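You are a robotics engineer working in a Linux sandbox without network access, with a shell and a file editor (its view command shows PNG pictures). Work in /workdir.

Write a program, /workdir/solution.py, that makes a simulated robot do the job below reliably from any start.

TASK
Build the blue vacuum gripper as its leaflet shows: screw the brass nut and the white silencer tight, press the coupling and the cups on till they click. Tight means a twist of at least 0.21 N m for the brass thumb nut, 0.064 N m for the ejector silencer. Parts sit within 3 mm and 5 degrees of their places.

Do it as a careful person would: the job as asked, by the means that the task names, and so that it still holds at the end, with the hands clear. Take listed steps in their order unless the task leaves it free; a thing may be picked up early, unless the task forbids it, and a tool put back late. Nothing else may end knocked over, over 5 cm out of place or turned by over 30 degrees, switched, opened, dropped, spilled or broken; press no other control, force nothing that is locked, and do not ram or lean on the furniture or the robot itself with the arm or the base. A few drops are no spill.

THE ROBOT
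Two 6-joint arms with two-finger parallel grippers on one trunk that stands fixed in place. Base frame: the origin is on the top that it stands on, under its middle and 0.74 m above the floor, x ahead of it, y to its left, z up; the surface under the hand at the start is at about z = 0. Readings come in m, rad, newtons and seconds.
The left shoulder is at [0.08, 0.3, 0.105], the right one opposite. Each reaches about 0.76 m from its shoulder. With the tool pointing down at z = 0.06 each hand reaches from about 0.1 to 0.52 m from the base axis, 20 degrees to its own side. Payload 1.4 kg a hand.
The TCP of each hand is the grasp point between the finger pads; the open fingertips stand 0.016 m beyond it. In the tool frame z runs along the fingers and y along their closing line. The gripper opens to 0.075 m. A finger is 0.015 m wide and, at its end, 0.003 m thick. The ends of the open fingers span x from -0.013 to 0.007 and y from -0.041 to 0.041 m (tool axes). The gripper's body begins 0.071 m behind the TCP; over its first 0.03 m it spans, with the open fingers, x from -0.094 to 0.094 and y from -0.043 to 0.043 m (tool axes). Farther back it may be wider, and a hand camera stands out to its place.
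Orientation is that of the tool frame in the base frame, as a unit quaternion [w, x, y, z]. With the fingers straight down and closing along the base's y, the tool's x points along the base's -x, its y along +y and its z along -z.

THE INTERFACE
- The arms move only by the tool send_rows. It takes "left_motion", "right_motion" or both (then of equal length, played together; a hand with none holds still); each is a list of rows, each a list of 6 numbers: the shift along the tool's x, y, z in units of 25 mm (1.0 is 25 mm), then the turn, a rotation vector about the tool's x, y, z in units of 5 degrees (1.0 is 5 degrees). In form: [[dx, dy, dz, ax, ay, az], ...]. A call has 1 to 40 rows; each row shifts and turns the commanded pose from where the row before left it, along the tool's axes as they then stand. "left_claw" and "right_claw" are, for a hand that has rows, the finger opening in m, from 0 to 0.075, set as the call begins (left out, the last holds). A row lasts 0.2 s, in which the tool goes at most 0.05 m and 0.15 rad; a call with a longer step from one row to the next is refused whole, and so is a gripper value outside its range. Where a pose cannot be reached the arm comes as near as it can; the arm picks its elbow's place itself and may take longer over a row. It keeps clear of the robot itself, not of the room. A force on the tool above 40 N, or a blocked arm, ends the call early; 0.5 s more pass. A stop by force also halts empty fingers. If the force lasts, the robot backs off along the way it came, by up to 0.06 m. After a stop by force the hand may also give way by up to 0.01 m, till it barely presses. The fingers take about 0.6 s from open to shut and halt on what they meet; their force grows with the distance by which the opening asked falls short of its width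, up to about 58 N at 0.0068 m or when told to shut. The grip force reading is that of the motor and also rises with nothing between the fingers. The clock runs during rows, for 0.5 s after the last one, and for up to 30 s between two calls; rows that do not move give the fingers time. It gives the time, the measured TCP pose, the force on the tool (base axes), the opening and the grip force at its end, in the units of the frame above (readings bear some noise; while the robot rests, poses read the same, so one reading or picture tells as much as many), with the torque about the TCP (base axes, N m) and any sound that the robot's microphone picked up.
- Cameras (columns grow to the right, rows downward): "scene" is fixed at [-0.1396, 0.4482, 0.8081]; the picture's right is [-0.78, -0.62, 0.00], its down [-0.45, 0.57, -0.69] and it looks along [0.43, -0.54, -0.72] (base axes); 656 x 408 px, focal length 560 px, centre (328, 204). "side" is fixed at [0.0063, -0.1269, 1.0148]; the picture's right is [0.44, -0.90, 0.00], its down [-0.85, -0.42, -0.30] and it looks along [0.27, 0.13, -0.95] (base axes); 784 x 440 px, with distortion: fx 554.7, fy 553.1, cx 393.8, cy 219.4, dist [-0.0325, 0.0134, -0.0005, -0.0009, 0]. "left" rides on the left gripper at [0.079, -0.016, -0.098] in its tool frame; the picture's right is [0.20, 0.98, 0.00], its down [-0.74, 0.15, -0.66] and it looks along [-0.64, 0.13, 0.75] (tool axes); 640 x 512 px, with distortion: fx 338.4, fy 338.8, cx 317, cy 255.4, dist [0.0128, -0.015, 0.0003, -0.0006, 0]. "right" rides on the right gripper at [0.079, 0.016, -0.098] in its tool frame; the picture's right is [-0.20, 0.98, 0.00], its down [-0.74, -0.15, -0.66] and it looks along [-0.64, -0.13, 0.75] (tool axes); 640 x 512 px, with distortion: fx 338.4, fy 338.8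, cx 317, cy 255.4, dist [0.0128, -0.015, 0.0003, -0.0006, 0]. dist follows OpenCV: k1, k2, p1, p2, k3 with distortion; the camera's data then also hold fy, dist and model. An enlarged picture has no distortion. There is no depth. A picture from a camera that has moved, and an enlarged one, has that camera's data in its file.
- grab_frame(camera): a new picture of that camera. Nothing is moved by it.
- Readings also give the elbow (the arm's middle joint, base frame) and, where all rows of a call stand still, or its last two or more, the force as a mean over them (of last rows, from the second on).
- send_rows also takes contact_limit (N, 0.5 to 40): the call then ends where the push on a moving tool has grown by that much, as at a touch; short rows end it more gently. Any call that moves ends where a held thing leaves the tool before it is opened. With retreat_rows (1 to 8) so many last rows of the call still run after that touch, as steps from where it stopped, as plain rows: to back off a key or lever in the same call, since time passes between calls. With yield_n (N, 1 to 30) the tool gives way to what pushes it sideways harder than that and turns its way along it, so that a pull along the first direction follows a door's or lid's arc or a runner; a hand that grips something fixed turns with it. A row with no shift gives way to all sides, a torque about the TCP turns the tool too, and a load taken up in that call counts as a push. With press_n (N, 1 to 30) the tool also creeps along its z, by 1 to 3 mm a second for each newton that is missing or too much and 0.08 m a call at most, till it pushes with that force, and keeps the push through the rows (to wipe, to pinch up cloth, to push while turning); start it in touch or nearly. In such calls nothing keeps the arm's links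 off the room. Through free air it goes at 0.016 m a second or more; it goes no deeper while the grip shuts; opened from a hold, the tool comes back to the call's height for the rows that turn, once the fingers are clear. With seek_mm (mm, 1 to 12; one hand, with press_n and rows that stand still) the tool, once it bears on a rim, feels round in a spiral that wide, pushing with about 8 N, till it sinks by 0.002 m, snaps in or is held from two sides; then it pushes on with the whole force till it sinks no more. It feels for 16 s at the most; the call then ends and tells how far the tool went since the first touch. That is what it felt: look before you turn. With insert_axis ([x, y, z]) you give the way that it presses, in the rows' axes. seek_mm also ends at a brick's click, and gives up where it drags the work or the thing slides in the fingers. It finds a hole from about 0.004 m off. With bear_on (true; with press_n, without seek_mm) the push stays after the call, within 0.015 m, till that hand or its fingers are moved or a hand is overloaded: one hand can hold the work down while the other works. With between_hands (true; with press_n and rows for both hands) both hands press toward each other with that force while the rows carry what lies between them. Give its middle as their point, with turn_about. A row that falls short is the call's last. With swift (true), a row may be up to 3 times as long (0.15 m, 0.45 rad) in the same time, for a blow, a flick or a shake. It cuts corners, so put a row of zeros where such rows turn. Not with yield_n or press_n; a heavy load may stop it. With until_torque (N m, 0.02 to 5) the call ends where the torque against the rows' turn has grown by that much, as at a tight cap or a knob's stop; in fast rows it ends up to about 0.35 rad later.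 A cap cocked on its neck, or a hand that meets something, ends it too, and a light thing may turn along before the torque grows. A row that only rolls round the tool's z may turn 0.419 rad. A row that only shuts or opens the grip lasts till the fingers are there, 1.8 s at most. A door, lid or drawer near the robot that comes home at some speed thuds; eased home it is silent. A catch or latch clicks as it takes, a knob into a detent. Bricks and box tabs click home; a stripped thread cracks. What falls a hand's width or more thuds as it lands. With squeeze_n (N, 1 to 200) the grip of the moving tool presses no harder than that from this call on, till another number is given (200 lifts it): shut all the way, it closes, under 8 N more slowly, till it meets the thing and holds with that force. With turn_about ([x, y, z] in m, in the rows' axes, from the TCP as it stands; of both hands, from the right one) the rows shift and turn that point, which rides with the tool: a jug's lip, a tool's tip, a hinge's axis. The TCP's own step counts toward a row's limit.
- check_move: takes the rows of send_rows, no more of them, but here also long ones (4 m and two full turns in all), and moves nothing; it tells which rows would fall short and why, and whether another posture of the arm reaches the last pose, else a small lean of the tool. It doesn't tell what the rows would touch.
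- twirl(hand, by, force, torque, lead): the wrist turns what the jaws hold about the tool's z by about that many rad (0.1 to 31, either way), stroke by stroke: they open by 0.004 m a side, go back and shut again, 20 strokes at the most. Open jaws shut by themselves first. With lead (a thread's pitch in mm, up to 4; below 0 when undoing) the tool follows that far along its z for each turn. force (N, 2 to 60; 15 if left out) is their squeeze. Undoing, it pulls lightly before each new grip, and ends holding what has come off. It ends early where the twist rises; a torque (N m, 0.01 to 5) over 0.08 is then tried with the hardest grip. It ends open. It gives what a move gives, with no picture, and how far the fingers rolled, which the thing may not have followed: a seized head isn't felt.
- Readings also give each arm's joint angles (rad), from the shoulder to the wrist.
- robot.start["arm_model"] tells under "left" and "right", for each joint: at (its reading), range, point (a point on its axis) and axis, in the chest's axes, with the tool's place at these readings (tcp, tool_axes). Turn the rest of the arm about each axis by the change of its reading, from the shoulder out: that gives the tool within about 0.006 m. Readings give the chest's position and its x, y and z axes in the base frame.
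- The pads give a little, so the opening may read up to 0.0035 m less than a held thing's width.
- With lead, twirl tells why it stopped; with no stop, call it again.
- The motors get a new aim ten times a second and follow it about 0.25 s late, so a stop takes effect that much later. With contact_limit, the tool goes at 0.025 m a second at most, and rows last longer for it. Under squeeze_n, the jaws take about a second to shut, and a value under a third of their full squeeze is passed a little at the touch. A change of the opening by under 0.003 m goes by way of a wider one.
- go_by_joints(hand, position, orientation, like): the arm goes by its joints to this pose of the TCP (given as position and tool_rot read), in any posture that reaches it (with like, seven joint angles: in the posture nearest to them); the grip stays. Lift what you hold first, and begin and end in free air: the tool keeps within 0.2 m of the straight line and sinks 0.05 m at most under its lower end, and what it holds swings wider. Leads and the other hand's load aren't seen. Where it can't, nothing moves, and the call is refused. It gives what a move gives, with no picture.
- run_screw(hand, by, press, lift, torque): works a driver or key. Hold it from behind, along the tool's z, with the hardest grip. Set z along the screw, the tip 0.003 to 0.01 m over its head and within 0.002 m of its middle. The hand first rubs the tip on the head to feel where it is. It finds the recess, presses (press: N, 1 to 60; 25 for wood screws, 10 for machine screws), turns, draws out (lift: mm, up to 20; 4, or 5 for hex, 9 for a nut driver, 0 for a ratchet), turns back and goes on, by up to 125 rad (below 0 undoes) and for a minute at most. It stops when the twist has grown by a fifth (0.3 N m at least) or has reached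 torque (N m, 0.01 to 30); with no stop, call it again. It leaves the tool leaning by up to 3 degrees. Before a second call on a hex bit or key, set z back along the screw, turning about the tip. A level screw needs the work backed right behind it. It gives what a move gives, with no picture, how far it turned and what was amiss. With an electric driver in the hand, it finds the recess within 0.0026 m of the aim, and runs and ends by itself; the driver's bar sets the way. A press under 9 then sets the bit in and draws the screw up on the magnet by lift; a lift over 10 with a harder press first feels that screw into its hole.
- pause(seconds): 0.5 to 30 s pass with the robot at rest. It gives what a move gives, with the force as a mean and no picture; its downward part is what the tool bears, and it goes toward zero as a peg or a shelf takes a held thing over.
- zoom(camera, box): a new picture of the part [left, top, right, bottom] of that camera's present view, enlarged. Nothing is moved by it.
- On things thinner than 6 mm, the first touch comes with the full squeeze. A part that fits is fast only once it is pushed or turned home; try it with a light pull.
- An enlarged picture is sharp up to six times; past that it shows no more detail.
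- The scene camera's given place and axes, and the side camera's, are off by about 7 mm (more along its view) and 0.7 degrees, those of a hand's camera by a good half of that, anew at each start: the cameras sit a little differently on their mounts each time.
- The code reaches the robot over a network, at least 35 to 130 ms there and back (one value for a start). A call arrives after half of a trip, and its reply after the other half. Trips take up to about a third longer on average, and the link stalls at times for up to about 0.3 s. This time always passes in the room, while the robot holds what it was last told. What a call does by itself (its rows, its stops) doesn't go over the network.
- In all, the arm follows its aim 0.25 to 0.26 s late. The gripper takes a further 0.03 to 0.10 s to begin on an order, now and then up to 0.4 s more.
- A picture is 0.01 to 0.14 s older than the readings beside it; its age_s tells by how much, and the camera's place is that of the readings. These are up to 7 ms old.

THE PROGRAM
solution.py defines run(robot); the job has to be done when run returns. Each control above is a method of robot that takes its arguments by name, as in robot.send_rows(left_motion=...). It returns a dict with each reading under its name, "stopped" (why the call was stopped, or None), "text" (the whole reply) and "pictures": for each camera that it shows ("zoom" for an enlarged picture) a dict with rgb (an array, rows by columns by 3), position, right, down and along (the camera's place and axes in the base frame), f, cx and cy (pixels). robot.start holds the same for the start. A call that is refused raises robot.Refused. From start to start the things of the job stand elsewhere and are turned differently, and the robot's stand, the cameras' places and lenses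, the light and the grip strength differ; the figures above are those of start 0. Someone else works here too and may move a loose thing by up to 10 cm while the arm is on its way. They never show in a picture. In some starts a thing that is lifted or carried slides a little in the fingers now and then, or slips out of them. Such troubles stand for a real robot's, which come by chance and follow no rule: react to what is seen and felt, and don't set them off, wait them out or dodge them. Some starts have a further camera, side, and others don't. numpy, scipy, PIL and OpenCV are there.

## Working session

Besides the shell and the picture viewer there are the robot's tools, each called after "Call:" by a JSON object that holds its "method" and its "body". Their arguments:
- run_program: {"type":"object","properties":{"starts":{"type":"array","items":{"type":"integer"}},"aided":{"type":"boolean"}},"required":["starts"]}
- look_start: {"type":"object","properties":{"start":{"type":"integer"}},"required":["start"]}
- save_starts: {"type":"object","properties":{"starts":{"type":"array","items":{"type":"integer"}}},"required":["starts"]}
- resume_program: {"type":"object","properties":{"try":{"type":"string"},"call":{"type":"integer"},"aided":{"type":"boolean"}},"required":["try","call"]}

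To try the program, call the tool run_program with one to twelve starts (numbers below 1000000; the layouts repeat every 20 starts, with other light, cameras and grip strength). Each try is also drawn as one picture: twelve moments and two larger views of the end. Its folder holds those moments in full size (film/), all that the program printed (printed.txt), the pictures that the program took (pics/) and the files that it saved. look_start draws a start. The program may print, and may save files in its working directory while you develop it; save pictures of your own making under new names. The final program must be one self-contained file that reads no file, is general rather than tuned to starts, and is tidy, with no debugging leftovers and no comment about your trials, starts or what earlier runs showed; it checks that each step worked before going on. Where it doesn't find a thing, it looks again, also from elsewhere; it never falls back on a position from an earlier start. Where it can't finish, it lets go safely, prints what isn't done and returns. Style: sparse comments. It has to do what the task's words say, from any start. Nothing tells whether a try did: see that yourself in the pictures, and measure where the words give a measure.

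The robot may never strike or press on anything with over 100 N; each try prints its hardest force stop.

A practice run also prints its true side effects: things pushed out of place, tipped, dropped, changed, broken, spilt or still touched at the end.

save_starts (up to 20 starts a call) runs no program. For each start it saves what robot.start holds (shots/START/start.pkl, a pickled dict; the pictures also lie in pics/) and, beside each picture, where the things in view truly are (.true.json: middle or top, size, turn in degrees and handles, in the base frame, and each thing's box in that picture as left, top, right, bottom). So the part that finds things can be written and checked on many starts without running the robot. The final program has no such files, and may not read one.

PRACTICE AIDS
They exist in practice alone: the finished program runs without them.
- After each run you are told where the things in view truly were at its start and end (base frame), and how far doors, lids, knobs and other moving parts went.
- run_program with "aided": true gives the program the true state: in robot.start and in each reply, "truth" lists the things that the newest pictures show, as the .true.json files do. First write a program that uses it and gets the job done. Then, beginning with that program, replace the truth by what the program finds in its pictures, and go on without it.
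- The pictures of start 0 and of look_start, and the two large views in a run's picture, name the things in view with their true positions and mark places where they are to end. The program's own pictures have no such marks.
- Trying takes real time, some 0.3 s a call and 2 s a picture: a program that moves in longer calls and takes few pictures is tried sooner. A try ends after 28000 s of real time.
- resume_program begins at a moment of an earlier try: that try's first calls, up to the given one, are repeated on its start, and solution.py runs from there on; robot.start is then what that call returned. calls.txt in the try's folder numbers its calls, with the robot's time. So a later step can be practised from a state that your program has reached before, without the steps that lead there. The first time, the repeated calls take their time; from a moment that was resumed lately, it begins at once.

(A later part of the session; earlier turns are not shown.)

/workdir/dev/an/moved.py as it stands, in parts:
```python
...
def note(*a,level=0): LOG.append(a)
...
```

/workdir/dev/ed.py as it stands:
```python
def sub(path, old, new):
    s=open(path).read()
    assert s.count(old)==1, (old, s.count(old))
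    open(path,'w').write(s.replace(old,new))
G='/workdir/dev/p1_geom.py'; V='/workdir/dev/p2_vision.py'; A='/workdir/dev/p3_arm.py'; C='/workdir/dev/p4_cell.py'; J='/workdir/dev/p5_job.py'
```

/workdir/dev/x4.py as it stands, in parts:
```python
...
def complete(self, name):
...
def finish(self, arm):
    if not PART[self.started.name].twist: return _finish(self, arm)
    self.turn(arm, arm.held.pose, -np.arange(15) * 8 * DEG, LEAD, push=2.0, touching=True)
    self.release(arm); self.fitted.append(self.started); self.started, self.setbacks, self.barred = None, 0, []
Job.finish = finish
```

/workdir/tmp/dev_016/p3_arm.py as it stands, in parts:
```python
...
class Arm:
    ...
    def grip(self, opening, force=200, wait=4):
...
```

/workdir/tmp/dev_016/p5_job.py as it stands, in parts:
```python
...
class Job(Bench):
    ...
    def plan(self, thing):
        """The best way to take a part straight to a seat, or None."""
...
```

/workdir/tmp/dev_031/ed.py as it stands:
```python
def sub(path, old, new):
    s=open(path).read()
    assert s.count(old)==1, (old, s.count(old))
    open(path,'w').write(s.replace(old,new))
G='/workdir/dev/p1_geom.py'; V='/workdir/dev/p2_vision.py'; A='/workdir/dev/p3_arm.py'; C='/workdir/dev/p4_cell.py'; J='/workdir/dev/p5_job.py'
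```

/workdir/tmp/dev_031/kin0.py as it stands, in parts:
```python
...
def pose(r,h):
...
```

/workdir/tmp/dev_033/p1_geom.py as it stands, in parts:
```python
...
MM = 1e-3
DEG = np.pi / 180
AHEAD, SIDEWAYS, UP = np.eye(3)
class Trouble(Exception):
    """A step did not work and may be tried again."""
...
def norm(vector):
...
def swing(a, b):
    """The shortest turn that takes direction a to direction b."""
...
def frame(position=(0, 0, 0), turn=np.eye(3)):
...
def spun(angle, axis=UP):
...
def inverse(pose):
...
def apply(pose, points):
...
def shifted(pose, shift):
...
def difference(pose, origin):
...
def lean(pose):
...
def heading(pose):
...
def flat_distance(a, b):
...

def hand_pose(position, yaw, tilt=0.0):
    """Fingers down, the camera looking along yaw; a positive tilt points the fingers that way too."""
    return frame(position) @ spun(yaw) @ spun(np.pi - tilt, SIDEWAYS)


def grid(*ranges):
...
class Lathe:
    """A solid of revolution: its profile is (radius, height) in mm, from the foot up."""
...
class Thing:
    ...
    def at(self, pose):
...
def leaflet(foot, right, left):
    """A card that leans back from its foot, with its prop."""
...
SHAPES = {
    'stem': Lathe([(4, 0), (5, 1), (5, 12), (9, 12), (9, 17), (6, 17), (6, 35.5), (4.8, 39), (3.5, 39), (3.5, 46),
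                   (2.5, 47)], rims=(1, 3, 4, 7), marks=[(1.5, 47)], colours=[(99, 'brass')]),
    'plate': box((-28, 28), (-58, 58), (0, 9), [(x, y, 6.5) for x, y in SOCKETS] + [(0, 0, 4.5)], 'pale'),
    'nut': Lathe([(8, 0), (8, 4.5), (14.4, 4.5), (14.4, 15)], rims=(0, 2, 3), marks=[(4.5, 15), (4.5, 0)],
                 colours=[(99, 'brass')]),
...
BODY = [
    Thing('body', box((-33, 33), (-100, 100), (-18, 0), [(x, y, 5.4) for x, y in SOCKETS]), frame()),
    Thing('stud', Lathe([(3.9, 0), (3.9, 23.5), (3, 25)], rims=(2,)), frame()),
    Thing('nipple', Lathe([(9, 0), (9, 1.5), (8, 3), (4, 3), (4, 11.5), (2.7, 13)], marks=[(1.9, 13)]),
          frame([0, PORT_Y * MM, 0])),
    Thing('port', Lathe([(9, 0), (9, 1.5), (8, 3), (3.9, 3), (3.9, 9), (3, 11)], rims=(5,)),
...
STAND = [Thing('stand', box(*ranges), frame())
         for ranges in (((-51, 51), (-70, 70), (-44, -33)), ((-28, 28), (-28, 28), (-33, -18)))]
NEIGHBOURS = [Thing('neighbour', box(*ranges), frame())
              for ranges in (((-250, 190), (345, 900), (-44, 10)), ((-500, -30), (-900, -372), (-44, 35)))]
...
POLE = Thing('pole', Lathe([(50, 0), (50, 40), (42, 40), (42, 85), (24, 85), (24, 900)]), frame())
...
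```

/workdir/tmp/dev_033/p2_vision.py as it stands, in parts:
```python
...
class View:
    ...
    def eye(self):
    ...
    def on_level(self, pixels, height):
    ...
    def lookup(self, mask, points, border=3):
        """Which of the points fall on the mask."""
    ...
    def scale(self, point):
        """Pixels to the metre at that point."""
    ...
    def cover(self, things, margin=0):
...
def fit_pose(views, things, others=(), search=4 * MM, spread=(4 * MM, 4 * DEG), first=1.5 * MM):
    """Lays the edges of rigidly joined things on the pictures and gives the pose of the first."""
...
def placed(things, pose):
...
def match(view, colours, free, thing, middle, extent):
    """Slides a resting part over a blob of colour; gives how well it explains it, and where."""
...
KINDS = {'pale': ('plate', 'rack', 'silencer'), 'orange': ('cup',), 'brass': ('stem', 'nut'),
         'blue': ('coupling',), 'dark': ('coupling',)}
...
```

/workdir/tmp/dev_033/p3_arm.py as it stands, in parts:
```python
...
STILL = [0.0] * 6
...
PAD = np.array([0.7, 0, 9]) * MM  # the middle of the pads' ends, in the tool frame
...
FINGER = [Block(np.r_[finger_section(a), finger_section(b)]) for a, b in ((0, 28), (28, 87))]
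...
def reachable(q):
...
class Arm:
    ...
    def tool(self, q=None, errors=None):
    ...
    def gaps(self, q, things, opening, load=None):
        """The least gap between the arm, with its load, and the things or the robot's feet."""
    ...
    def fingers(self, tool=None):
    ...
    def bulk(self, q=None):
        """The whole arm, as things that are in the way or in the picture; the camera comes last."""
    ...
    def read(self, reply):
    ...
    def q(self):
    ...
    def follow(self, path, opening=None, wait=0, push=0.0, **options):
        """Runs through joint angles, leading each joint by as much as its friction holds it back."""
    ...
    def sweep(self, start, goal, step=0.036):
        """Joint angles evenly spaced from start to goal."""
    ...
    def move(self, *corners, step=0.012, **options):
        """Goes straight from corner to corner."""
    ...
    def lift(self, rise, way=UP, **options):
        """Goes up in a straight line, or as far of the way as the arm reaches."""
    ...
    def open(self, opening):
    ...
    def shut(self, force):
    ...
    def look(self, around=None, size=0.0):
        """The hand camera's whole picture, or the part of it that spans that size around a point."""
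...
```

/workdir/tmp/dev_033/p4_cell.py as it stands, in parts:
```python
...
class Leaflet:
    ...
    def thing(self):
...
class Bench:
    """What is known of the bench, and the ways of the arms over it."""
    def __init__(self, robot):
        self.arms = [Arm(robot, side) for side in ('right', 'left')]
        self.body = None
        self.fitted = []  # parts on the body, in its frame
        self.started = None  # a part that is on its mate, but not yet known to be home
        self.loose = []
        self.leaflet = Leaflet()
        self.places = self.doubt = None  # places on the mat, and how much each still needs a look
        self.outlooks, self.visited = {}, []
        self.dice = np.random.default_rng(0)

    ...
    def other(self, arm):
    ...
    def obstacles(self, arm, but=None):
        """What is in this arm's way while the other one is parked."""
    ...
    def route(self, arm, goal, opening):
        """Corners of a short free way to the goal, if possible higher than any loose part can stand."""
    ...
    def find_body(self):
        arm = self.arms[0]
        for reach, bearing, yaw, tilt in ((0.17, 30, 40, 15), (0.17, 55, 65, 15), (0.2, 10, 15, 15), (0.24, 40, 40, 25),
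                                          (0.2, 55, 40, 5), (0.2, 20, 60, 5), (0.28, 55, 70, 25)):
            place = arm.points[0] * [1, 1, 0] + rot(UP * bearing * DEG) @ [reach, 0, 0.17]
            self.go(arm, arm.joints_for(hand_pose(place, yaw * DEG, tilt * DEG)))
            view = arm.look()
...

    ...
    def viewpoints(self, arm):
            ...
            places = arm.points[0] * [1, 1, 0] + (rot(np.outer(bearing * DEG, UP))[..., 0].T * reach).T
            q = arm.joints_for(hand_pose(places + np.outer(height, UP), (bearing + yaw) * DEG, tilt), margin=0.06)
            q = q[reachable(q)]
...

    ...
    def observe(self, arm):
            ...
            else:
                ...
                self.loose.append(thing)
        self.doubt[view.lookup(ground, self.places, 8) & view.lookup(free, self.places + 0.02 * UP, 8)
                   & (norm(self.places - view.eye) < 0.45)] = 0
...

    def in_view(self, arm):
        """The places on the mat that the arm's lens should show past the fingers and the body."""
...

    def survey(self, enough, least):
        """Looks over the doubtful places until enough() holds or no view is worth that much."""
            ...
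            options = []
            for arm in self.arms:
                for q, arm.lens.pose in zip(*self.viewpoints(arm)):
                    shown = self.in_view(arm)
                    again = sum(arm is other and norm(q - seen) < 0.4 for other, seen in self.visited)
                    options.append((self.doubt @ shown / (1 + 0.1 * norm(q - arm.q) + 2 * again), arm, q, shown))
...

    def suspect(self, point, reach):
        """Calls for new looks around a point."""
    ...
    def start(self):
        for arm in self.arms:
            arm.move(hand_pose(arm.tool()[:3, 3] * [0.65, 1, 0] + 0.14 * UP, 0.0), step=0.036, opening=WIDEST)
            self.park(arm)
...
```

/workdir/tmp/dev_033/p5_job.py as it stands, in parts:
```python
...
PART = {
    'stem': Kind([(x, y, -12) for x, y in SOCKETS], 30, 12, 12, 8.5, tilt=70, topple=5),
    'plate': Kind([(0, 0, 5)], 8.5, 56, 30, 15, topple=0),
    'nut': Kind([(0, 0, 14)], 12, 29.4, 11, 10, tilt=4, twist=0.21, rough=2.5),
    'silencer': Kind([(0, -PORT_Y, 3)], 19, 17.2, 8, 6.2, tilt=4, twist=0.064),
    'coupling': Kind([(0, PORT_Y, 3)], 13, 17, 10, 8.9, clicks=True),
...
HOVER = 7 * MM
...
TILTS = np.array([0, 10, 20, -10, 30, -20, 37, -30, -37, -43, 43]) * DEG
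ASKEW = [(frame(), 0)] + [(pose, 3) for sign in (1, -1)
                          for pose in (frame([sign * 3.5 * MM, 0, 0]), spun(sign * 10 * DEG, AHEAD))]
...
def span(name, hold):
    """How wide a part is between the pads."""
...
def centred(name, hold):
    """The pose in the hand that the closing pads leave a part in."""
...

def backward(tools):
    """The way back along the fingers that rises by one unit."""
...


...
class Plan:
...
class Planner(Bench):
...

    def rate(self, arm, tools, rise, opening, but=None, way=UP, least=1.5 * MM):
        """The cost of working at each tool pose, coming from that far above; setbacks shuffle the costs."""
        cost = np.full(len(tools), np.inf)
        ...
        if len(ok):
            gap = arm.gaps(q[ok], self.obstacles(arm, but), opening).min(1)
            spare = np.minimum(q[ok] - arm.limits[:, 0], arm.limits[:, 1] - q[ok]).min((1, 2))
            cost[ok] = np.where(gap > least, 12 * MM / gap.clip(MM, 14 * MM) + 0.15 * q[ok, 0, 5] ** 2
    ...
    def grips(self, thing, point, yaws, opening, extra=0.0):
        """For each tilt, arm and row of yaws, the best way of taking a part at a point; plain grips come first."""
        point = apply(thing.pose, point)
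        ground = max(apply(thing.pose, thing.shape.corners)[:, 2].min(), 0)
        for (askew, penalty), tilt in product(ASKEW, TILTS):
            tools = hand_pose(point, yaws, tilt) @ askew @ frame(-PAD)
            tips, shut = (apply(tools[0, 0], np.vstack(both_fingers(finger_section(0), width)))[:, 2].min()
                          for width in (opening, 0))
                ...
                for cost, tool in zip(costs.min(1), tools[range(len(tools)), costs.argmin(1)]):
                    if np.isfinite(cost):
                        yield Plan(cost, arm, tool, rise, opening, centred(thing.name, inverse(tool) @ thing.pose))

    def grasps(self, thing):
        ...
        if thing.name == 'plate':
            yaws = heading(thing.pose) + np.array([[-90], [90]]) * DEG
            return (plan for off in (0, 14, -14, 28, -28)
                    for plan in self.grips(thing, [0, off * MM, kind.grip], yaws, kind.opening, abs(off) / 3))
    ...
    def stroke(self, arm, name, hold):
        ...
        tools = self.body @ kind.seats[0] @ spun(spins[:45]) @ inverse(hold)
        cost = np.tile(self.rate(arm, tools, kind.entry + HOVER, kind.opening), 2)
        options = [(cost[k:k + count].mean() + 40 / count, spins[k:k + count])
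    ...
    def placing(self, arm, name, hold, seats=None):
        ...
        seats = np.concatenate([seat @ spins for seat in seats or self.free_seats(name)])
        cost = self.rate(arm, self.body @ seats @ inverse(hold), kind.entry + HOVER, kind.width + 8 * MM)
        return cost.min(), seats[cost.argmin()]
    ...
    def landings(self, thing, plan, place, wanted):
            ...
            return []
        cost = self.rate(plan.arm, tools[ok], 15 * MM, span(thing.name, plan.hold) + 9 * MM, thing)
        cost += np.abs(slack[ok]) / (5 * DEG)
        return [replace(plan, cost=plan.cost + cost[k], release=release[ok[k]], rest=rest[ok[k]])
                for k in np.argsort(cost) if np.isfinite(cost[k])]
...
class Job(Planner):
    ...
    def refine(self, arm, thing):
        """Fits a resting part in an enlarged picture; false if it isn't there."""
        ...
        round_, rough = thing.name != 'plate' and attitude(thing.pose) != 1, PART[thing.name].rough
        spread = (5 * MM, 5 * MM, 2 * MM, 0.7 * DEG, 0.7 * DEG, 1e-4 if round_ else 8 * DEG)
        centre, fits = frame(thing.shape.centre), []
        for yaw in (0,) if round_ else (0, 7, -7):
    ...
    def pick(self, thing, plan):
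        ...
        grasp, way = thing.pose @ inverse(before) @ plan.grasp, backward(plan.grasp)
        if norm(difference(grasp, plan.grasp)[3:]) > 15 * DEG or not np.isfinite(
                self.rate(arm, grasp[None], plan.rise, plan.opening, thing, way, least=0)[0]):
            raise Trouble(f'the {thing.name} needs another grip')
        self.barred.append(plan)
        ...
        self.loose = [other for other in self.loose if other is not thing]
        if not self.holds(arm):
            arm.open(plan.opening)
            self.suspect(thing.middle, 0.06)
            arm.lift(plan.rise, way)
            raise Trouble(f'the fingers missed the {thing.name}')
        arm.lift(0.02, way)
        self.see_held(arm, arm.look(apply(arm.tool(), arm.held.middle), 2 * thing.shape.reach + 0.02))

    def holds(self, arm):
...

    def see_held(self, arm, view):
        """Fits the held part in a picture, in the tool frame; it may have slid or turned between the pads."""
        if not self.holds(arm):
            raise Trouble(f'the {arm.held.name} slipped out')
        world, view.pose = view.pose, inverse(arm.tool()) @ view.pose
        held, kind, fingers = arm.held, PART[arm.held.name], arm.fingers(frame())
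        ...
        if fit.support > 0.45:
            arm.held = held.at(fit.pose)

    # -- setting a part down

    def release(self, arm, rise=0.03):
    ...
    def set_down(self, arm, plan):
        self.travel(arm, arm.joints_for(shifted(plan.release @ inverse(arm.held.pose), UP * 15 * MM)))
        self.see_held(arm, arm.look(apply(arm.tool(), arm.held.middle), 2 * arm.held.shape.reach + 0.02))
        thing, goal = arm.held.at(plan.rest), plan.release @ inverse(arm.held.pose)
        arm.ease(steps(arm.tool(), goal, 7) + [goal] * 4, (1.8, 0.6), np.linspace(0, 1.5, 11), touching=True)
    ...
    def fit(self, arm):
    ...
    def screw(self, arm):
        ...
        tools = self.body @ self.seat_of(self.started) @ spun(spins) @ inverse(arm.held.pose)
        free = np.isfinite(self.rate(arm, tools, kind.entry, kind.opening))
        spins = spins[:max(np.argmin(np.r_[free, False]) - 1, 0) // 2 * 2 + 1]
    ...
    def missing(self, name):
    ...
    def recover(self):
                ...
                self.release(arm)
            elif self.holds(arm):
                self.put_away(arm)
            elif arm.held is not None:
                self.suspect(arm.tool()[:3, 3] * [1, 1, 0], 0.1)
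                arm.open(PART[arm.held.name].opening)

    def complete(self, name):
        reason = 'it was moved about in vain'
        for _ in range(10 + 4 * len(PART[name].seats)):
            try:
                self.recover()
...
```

```bash
cd /workdir; python - <<'E'
exec(open('/workdir/dev/ed.py').read())
# closed-finger clearance
sub(J,'''    def rate(self, arm, tools, rise, opening, but=None, way=UP, least=1.5 * MM):
        """The cost of working at each tool pose, coming from that far above; setbacks shuffle the costs."""''',
'''    def rate(self, arm, tools, rise, width, opening, but=None, way=UP, least=1.5 * MM):
        """The cost of shutting to a width at each tool pose, coming from that far above; setbacks shuffle the costs."""''')
sub(J,'''            gap = arm.gaps(q[ok], self.obstacles(arm, but), opening).min(1)
''','''            things = self.obstacles(arm, but)
            gap = np.minimum(arm.gaps(q[ok], things, opening).min(1), arm.gaps(q[ok, 0], things, width))
''')
sub(J,'''        point = apply(thing.pose, point)
        ground = max(apply(thing.pose, thing.shape.corners)[:, 2].min(), 0)
        for (askew, penalty), tilt in product(ASKEW, TILTS):
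            tools = hand_pose(point, yaws, tilt) @ askew @ frame(-PAD)
''','''        point, normal = apply(thing.pose, point), thing.pose[:3, 2] if thing.name == 'plate' else UP
        ground = max(apply(thing.pose, thing.shape.corners)[:, 2].min(), 0)
        for (askew, penalty), tilt in product(ASKEW, TILTS):
            tools = frame(point, swing(UP, normal)) @ hand_pose(yaws, tilt) @ askew @ frame(-PAD)
''')
sub(J,'''            for arm in self.arms:
                flat = np.concatenate(tools)
                costs = self.rate(arm, flat, rise, opening, thing, backward(flat)).reshape(yaws.shape)
''','''            flat, width = np.concatenate(tools), span(thing.name, inverse(tools[0, 0]) @ thing.pose)
            for arm in self.arms:
                costs = self.rate(arm, flat, rise, width, opening, thing, backward(flat)).reshape(yaws.shape)
''')
sub(J,'''                    if np.isfinite(cost):
                        yield Plan(cost, arm, tool, rise, opening, centred(thing.name, inverse(tool) @ thing.pose))
''','''                    hold = centred(thing.name, inverse(tool) @ thing.pose)
                    if np.isfinite(cost) and snug(thing.name, hold):
                        yield Plan(cost, arm, tool, rise, opening, hold)
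''')
sub(J,'''def backward(tools):''','''def snug(name, hold):
    """Whether the fingers keep off the places where the part is wider than at the grip."""
    corners = apply(hold, SHAPES[name].corners)
    proud = corners[np.abs(corners[:, 1]) > span(name, hold) / 2 + 1.5 * MM]
    return (FINGER[0].gap(proud * [1, 0, 1]) > 1.5 * MM).all()


def backward(tools):''')
sub(J,"self.rate(arm, tools, kind.entry + HOVER, kind.opening), 2)","self.rate(arm, tools, kind.entry + HOVER, kind.width, kind.opening), 2)")
sub(J,"inverse(hold), kind.entry + HOVER, kind.width + 8 * MM)","inverse(hold), kind.entry + HOVER, kind.width, kind.width + 8 * MM)")
sub(J,'''        cost = self.rate(plan.arm, tools[ok], 15 * MM, span(thing.name, plan.hold) + 9 * MM, thing)
        cost += np.abs(slack[ok]) / (5 * DEG)
''','''        width = span(thing.name, plan.hold)
        cost = self.rate(plan.arm, tools[ok], 15 * MM, width, width + 9 * MM, thing) + np.abs(slack[ok]) / (5 * DEG)
''')
sub(J,'''        if norm(difference(grasp, plan.grasp)[3:]) > 15 * DEG or not np.isfinite(
                self.rate(arm, grasp[None], plan.rise, plan.opening, thing, way, least=0)[0]):
''','''        cost = self.rate(arm, grasp[None], plan.rise, span(thing.name, plan.hold), plan.opening, thing, way, least=0)
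        if norm(difference(grasp, plan.grasp)[3:]) > 15 * DEG or not np.isfinite(cost[0]):
''')
sub(J,"self.rate(arm, tools, kind.entry, kind.opening))","self.rate(arm, tools, kind.entry, kind.width, kind.opening))")
sub(J,'''        if not self.holds(arm):
            arm.open(plan.opening)
            self.suspect(thing.middle, 0.06)
            arm.lift(plan.rise, way)
            raise Trouble(f'the fingers missed the {thing.name}')
        arm.lift(0.02, way)
        self.see_held(arm, arm.look(apply(arm.tool(), arm.held.middle), 2 * thing.shape.reach + 0.02))
''','''        if self.holds(arm):
            arm.lift(0.02, way)
            if self.see_held(arm) or not self.refine(arm, thing):
                return
            arm.move(grasp, touching=True)  # the part is still on the mat: put back what was taken instead
        arm.open(plan.opening)
        self.suspect(thing.middle, 0.06)
        arm.lift(plan.rise, way)
        raise Trouble(f'the fingers missed the {thing.name}')
''')
sub(J,'''    def see_held(self, arm, view):
        """Fits the held part in a picture, in the tool frame; it may have slid or turned between the pads."""
        if not self.holds(arm):
            raise Trouble(f'the {arm.held.name} slipped out')
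''','''    def see_held(self, arm, view=None):
        """Fits the held part in a picture, as it may have slid or turned between the pads; false if it isn't seen."""
        view = view or arm.look(apply(arm.tool(), arm.held.middle), 2 * arm.held.shape.reach + 0.02)
        if not self.holds(arm):
            raise Trouble(f'the {arm.held.name} slipped out')
''')
sub(J,'''            arm.held = held.at(fit.pose)

''','''            arm.held = held.at(fit.pose)
        return fit.support > 0.45

''')
sub(J,"        self.see_held(arm, arm.look(apply(arm.tool(), arm.held.middle), 2 * arm.held.shape.reach + 0.02))\n        thing, goal","        self.see_held(arm)\n        thing, goal")
sub(G,'''def hand_pose(position, yaw, tilt=0.0):''','''def hand_pose(yaw, tilt=0.0, position=(0, 0, 0)):''')
sub(C,"hand_pose(place, yaw * DEG, tilt * DEG)","hand_pose(yaw * DEG, tilt * DEG, place)")
sub(C,"hand_pose(places + np.outer(height, UP), (bearing + yaw) * DEG, tilt)","hand_pose((bearing + yaw) * DEG, tilt, places + np.outer(height, UP))")
sub(C,"hand_pose(arm.tool()[:3, 3] * [0.65, 1, 0] + 0.14 * UP, 0.0)","hand_pose(0.0, 0.0, arm.tool()[:3, 3] * [0.65, 1, 0] + 0.14 * UP)")
E
grep -n "hand_pose\|self.rate(" dev/p*.py | cut -c1-150; cat dev/an/off.py; cat dev/an/moved.py | head -50
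cat > dev/x6.py <<'E'


_go = Bench.go
_drop = dict(done=False)
def go(self, arm, goal, opening=None):
    if arm.held is None or arm.held.name != 'plate' or _drop['done'] or not reachable(goal):
        return _go(self, arm, goal, opening)
    rng = np.random.default_rng(int(abs(arm.robot.start['right_position'][0]) * 1e5 + abs(arm.robot.start['left_position'][1]) * 1e7))
    _drop['done'] = True
    way = self.route(arm, goal, arm.width)
    path = np.concatenate([arm.sweep(a, b, 0.01) for a, b in zip([arm.q] + way, way)])
    path = path[:1 + np.argmax(flat_distance(arm.tool(path), self.body) < rng.uniform(0.06, 0.16))]
    arm.follow(path[(len(path) - 1) % 2::2])
    note('DROP', arm.held.name, apply(arm.tool(), arm.held.middle), 'body', self.body[:3, 3])
    arm.robot.send_rows(**{arm.side + '_motion': [STILL] * 3, arm.side + '_claw': min(arm.width + 0.005, 0.075)})
    arm.shut(28)
    raise Trouble('the held thing left the tool')
Bench.go = go
def build(self):
    self.start()
    self.survey(lambda: all(self.missing(name) <= 0 for name in PART), 2.0)
    for name in ('stem', 'plate'):
        self.complete(name)
Job.build = build
E
```

```text
dev/p1_geom.py:122:def hand_pose(yaw, tilt=0.0, position=(0, 0, 0)):
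dev/p4_cell.py:169:            self.go(arm, arm.joints_for(hand_pose(yaw * DEG, tilt * DEG, place)))
dev/p4_cell.py:220:            q = arm.joints_for(hand_pose((bearing + yaw) * DEG, tilt, places + np.outer(height, UP)), margin=0.06)
dev/p4_cell.py:334:            arm.move(hand_pose(0.0, 0.0, arm.tool()[:3, 3] * [0.65, 1, 0] + 0.14 * UP), step=0.036, opening=WIDEST)
dev/p5_job.py:118:            tools = frame(point, swing(UP, normal)) @ hand_pose(yaws, tilt) @ askew @ frame(-PAD)
dev/p5_job.py:127:                costs = self.rate(arm, flat, rise, width, opening, thing, backward(flat)).reshape(yaws.shape)
dev/p5_job.py:164:        cost = np.tile(self.rate(arm, tools, kind.entry + HOVER, kind.width, kind.opening), 2)
dev/p5_job.py:179:        cost = self.rate(arm, self.body @ seats @ inverse(hold), kind.entry + HOVER, kind.width, kind.width + 8 * MM)
dev/p5_job.py:216:        cost = self.rate(plan.arm, tools[ok], 15 * MM, width, width + 9 * MM, thing) + np.abs(slack[ok]) / (5 * DEG)
dev/p5_job.py:307:        cost = self.rate(arm, grasp[None], plan.rise, span(thing.name, plan.hold), plan.opening, thing, way, least=0)
dev/p5_job.py:590:        free = np.isfinite(self.rate(arm, tools, kind.entry, kind.width, kind.opening))
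import pickle,os,sys,glob,cv2,numpy as np
os.chdir('/tmp')
exec(open('/workdir/solution.py').read())
KEEP=False
def load(run,n):
    f=glob.glob(f'/workdir/runs/{run}/v{n:03d}_*.pkl')[0]
    d,pose,things,others=pickle.load(open(f,'rb'))
    d=dict(d); d['rgb']=cv2.imdecode(d['png'],1)
    v=View(d,pose)
    fing=[Thing('finger',Block(c),p) for n_,p,c in others if n_=='finger']
    return v,things,fing
def draw(v,things,others=(),z=1,box=None,joined=False):
    im=(255*(v.pic['rgb'][:,:,::-1]/255.)**.7).astype(np.uint8).copy()
    im=cv2.resize(im,None,fx=z,fy=z,interpolation=cv2.INTER_CUBIC)
    P=[]
    for g in ([things] if joined else [[t] for t in things]):
        for p in outline(v,g,others)[1]:
            P.append(p); cv2.circle(im,tuple((((p+.5)*z-.5)*8).round().astype(int).tolist()),10,(0,0,255),-1,16,3)
    if box and P:
        c=((np.min(P,0)+np.max(P,0))/2*z); im=cv2.getRectSubPix(im,(box,box),tuple(c.tolist()))
    return im
def sheet(ims,n):
    while len(ims)%n: ims.append(0*ims[0])
    cv2.imwrite('/tmp/v.png',np.vstack([np.hstack(ims[k:k+n]) for k in range(0,len(ims),n)]))
def ck(run,n):
    return _load(open(glob.glob(f"/workdir/runs/{run}/ck_{n}_*.pkl")[0],"rb").read(),None)
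def fit_shape(make,p0,steps,cases,rounds=4):
    """cases: (view, pose, others, spread)"""
    p=np.array(p0,float); poses=[c[1] for c in cases]
    def score(p,keep=False):
        sh=make(p); tot=0
        for i,(v,_,o,sp) in enumerate(cases):
            f=fit_pose([v],[Thing('x',sh,poses[i])],o,0,sp,0.8*MM)
            if keep: poses[i]=f.pose
            _,px,nr=outline(v,[Thing('x',sh,f.pose)],o)
            c=norm(sample(v.signal,(px+nr)[None])-sample(v.signal,(px-nr)[None]))[0]
            tot+=(c/(c+.7)).mean()
        return tot/len(cases)
    best=score(p,True)
    for r in range(rounds):
        for k,s in enumerate(steps):
            for d in (1,-1):
                while s:
                    q=p.copy(); q[k]+=d*s/(1+r)
                    sc=score(q)
                    if sc>best+1e-4: p=q; best=max(sc,score(p,True))
                    else: break
        print(r,round(best,3),np.round(p,2).tolist(),flush=True)
    return p,poses
_ck=ck
def ck(run,n):
    j=_ck(run,n)
    if not hasattr(j,'leaflet'):
        j.leaflet=Leaflet()
        for f in sorted(glob.glob(f'/workdir/runs/{run}/v*_observe.pkl'))[:12]:
            v=load(run,int(f.split('/')[-1][1:4]))[0]; j.leaflet.observe(v,j.body,v.colours()['mat'])
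    if not hasattr(j,'barred'): j.barred=[]
    return j

_ck2=ck
def ck(run,n):
    j=_ck2(run,n)
    for a in j.arms: a.camera_middle=np.array([86, 16 * a.inward, -106]) * MM
    return j
exec(open('/workdir/dev/an/off.py').read())
import time
np.set_printoptions(precision=3,suppress=True,linewidth=200)
LOG=[]
def note(*a,level=0): LOG.append(a)
RUNS=[f'031_start{k}' for k in range(136,148)]+[f'030_start{k}' for k in (128,129,132,133,134,135)]+['028_start110','028_start111']
def case(seed):
    rng=np.random.default_rng(seed); run=RUNS[seed%20]
    name=rng.choice(['plate','plate','nut','silencer','coupling','cup','stem'])
    f=rng.choice(sorted(glob.glob(f'/workdir/runs/{run}/ck_*_{name}.pkl'))); j=ck(run,f.split('_')[-2]); j.barred=[]; j.setbacks=0
    ts=[t for t in j.loose if t.name==name]
    if not ts or j.started: return None
    t=ts[rng.integers(len(ts))]; j.loose=[x for x in j.loose if x.name!=name or x is t]
    for _ in range(50):
        a=rng.uniform(0,7); p=nudged(t.pose,np.r_[rng.uniform(.05,.1)*np.array([np.cos(a),np.sin(a),0]),0,0,rng.uniform(-.3,.3)])
        pts=apply(p,t.shape.corners if name!='plate' else t.shape.lines[:,:3])*[1,1,0]+[0,0,.005]
        if j.room(pts,[x for x in j.loose if x is not t]+[a.foot()[1] for a in j.arms]).min()>GAP and min(norm(p[:2,3]-a.points[0,:2]) for a in j.arms)<.52 and p[0,3]>0.02: break
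    else: return None
    t.pose=p; return run,j,t
GAP=0.012
def trial(j,name):
    out=[]
    for _ in range(8):
        try:
            thing,plan=j.choose(name); arm=plan.arm; out.append(LOG[-1][2][:3])
            o=j.other(arm); o.motor=j.parking(o)
            goal=arm.joints_for(shifted(plan.grasp, backward(plan.grasp) * plan.rise))
            j.barred.append(plan); j.route(arm,goal,WIDEST); j.barred.pop()
            arm.motor=arm.joints_for(shifted(plan.grasp,backward(plan.grasp)*.02)); arm.drag=np.zeros(6); arm.width=PART[name].width
            if not reachable(arm.motor): arm.motor=goal
            j.loose.remove(thing); arm.held=thing.at(plan.hold)
            if plan.release is None:
                seat=j.placing(arm,name,plan.hold)[1]; to=shifted(j.body @ seat @ inverse(plan.hold), UP * (PART[name].entry + HOVER))
            else: to=shifted(plan.release@inverse(plan.hold),UP*.015)
            try: j.route(arm,arm.joints_for(to),arm.width)
            except Trouble: return out+['NO CARRY']
            arm.held=None; arm.motor=arm.joints_for(to)
            if plan.release is None: return out
            j.loose.append(thing.at(plan.rest))
        except Trouble as t:
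            out.append(str(t)[:8]); j.setbacks+=.5
            if not any(x.name==name for x in j.loose): j.loose.append(T)
    return out+['FAIL']
if __name__=='__main__':
  n=0
  for seed in (range(int(sys.argv[1]),int(sys.argv[2])) if len(sys.argv)==3 else map(int,sys.argv[2:])):
    c=case(seed)
    if c is None: continue
    run,j,T=c; t0=time.process_time(); m=T.middle; r=trial(j,T.name); n+=1
    if r not in(['dir'],['shi','dir']) or time.process_time()-t0>25: print(seed,run,T.name,m[:2],(inverse(j.body)@T.pose)[:2,3],r,round(time.process_time()-t0),flush=True)
```

```bash
cd /workdir; python - <<'E'
exec(open('/workdir/dev/ed.py').read())
sub(J,"point, normal = apply(thing.pose, point), thing.pose[:3, 2] if thing.name == 'plate' else UP","point, level = apply(thing.pose, point), thing.pose[:3, :3] if thing.name == 'plate' else np.eye(3)")
sub(J,"frame(point, swing(UP, normal)) @","frame(point, level) @")
sub(J,"            yaws = heading(thing.pose) + np.array([[-90], [90]]) * DEG\n","            yaws = np.array([[-90], [90]]) * DEG\n")
open(V,'a').write('''

def spot_askew(view, colours, free, others):
    """The plate where it leans on something or lies on top of it, or None."""
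    shape = SHAPES['plate']
    pale = cv2.morphologyEx((colours['pale'] & free).astype(np.uint8), cv2.MORPH_OPEN, np.ones((5, 5)))
    count, labels, stats, centres = cv2.connectedComponentsWithStats(pale)
    areas = [stats[k, 4] / view.scale(view.on_level(centres[k], 0.03)) ** 2 for k in range(1, count)]
    if max(areas, default=0) < (30 * MM) ** 2:
        return None
    k = np.argmax(areas) + 1
    yaw, pitch, roll, high = grid(np.arange(0, 180, 12), [0, 15, -15, 32, -32], [0, 20, -20], [0, 0.06])
    poses = spun(yaw * DEG) @ spun(pitch * DEG, AHEAD) @ spun(roll * DEG, SIDEWAYS)
    poses = shifted(poses, np.outer(high - apply(poses, shape.corners)[..., 2].min(1), UP))
    colours = {**colours, 'mat': colours['mat'] | colours['blue']}
    tries = [match(view, colours, free, Thing('plate', shape, pose), centres[k], stats[k, 2:4]) for pose in poses]
    fits = []
    for _, thing in sorted(tries, key=lambda result: -result[0])[:24]:
        for search, first in ((12 * MM, 8 * MM), (0, 5 * MM), (0, 2.5 * MM)):
            fit = fit_pose([view], [thing], others, search, (15 * MM, 12 * DEG), first)
            thing = thing.at(fit.pose)
        fits.append((fit.support * (fit.count > 70), thing))
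        if fits[-1][0] > 0.8:
            break
    support, thing = max(fits, key=lambda result: result[0])
    note('askew', np.array([f[0] for f in fits]), thing.middle, round(lean(thing.pose) / DEG))  #D
    return thing if support > 0.6 else None
''')
sub(C,'''        self.doubt[view.lookup(ground''','''        if self.fallen and not any(thing.name == 'plate' and thing.score for thing in self.loose):
            self.seek_plate(arm, view, colours)
        self.doubt[view.lookup(ground''')
sub(C,'''    def in_view(self, arm):''','''    def seek_plate(self, arm, view, colours):
        """Looks for a plate that has fallen against the body or onto another part."""
        loose = [thing for thing in self.loose if thing.name != 'plate']
        own = arm.bulk()[:-1] + self.other(arm).bulk()
        pale = [POLE] + placed(STAND + NEIGHBOURS + [self.leaflet.thing()], self.body)
        pale += [thing for thing in loose if thing.name in KINDS['pale']]
        near = view.cover([Thing('near', Lathe([(300, 0), (300, 1)]), self.body)])
        free = near & ~(view.cover(own + pale, 3) & ~view.cover(placed(BODY, self.body)))
        plate = spot_askew(view, colours, free & ~view.cover(own, 3), arm.fingers())
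        if plate:
            self.loose, plate.score = loose + [plate], 2.0

    def in_view(self, arm):''')
sub(C,"        self.loose = []\n","        self.loose = []\n        self.fallen = False  # the plate may lie anyhow\n")
sub(J,'''                self.suspect(arm.tool()[:3, 3] * [1, 1, 0], 0.1)
''','''                self.suspect(arm.tool()[:3, 3] * [1, 1, 0], 0.1)
                self.fallen = arm.held.name == 'plate'
''')
sub(J,"        self.started, self.setbacks, self.barred = None, 0, []","        self.started, self.fallen, self.setbacks, self.barred = None, False, 0, []")
sub(J,'''        spread = (5 * MM, 5 * MM, 2 * MM, 0.7 * DEG, 0.7 * DEG, 1e-4 if round_ else 8 * DEG)
''','''        rise, tilt = (6 * MM, 6 * DEG) if self.fallen else (2 * MM, 0.7 * DEG)
        spread = (5 * MM, 5 * MM, rise, tilt, tilt, 1e-4 if round_ else 8 * DEG)
''')
E
grep -n "heading(" dev/p*.py; python dev/build.py x6
```

```text
dev/p1_geom.py:114:def heading(pose):
2161 lines 110827
```

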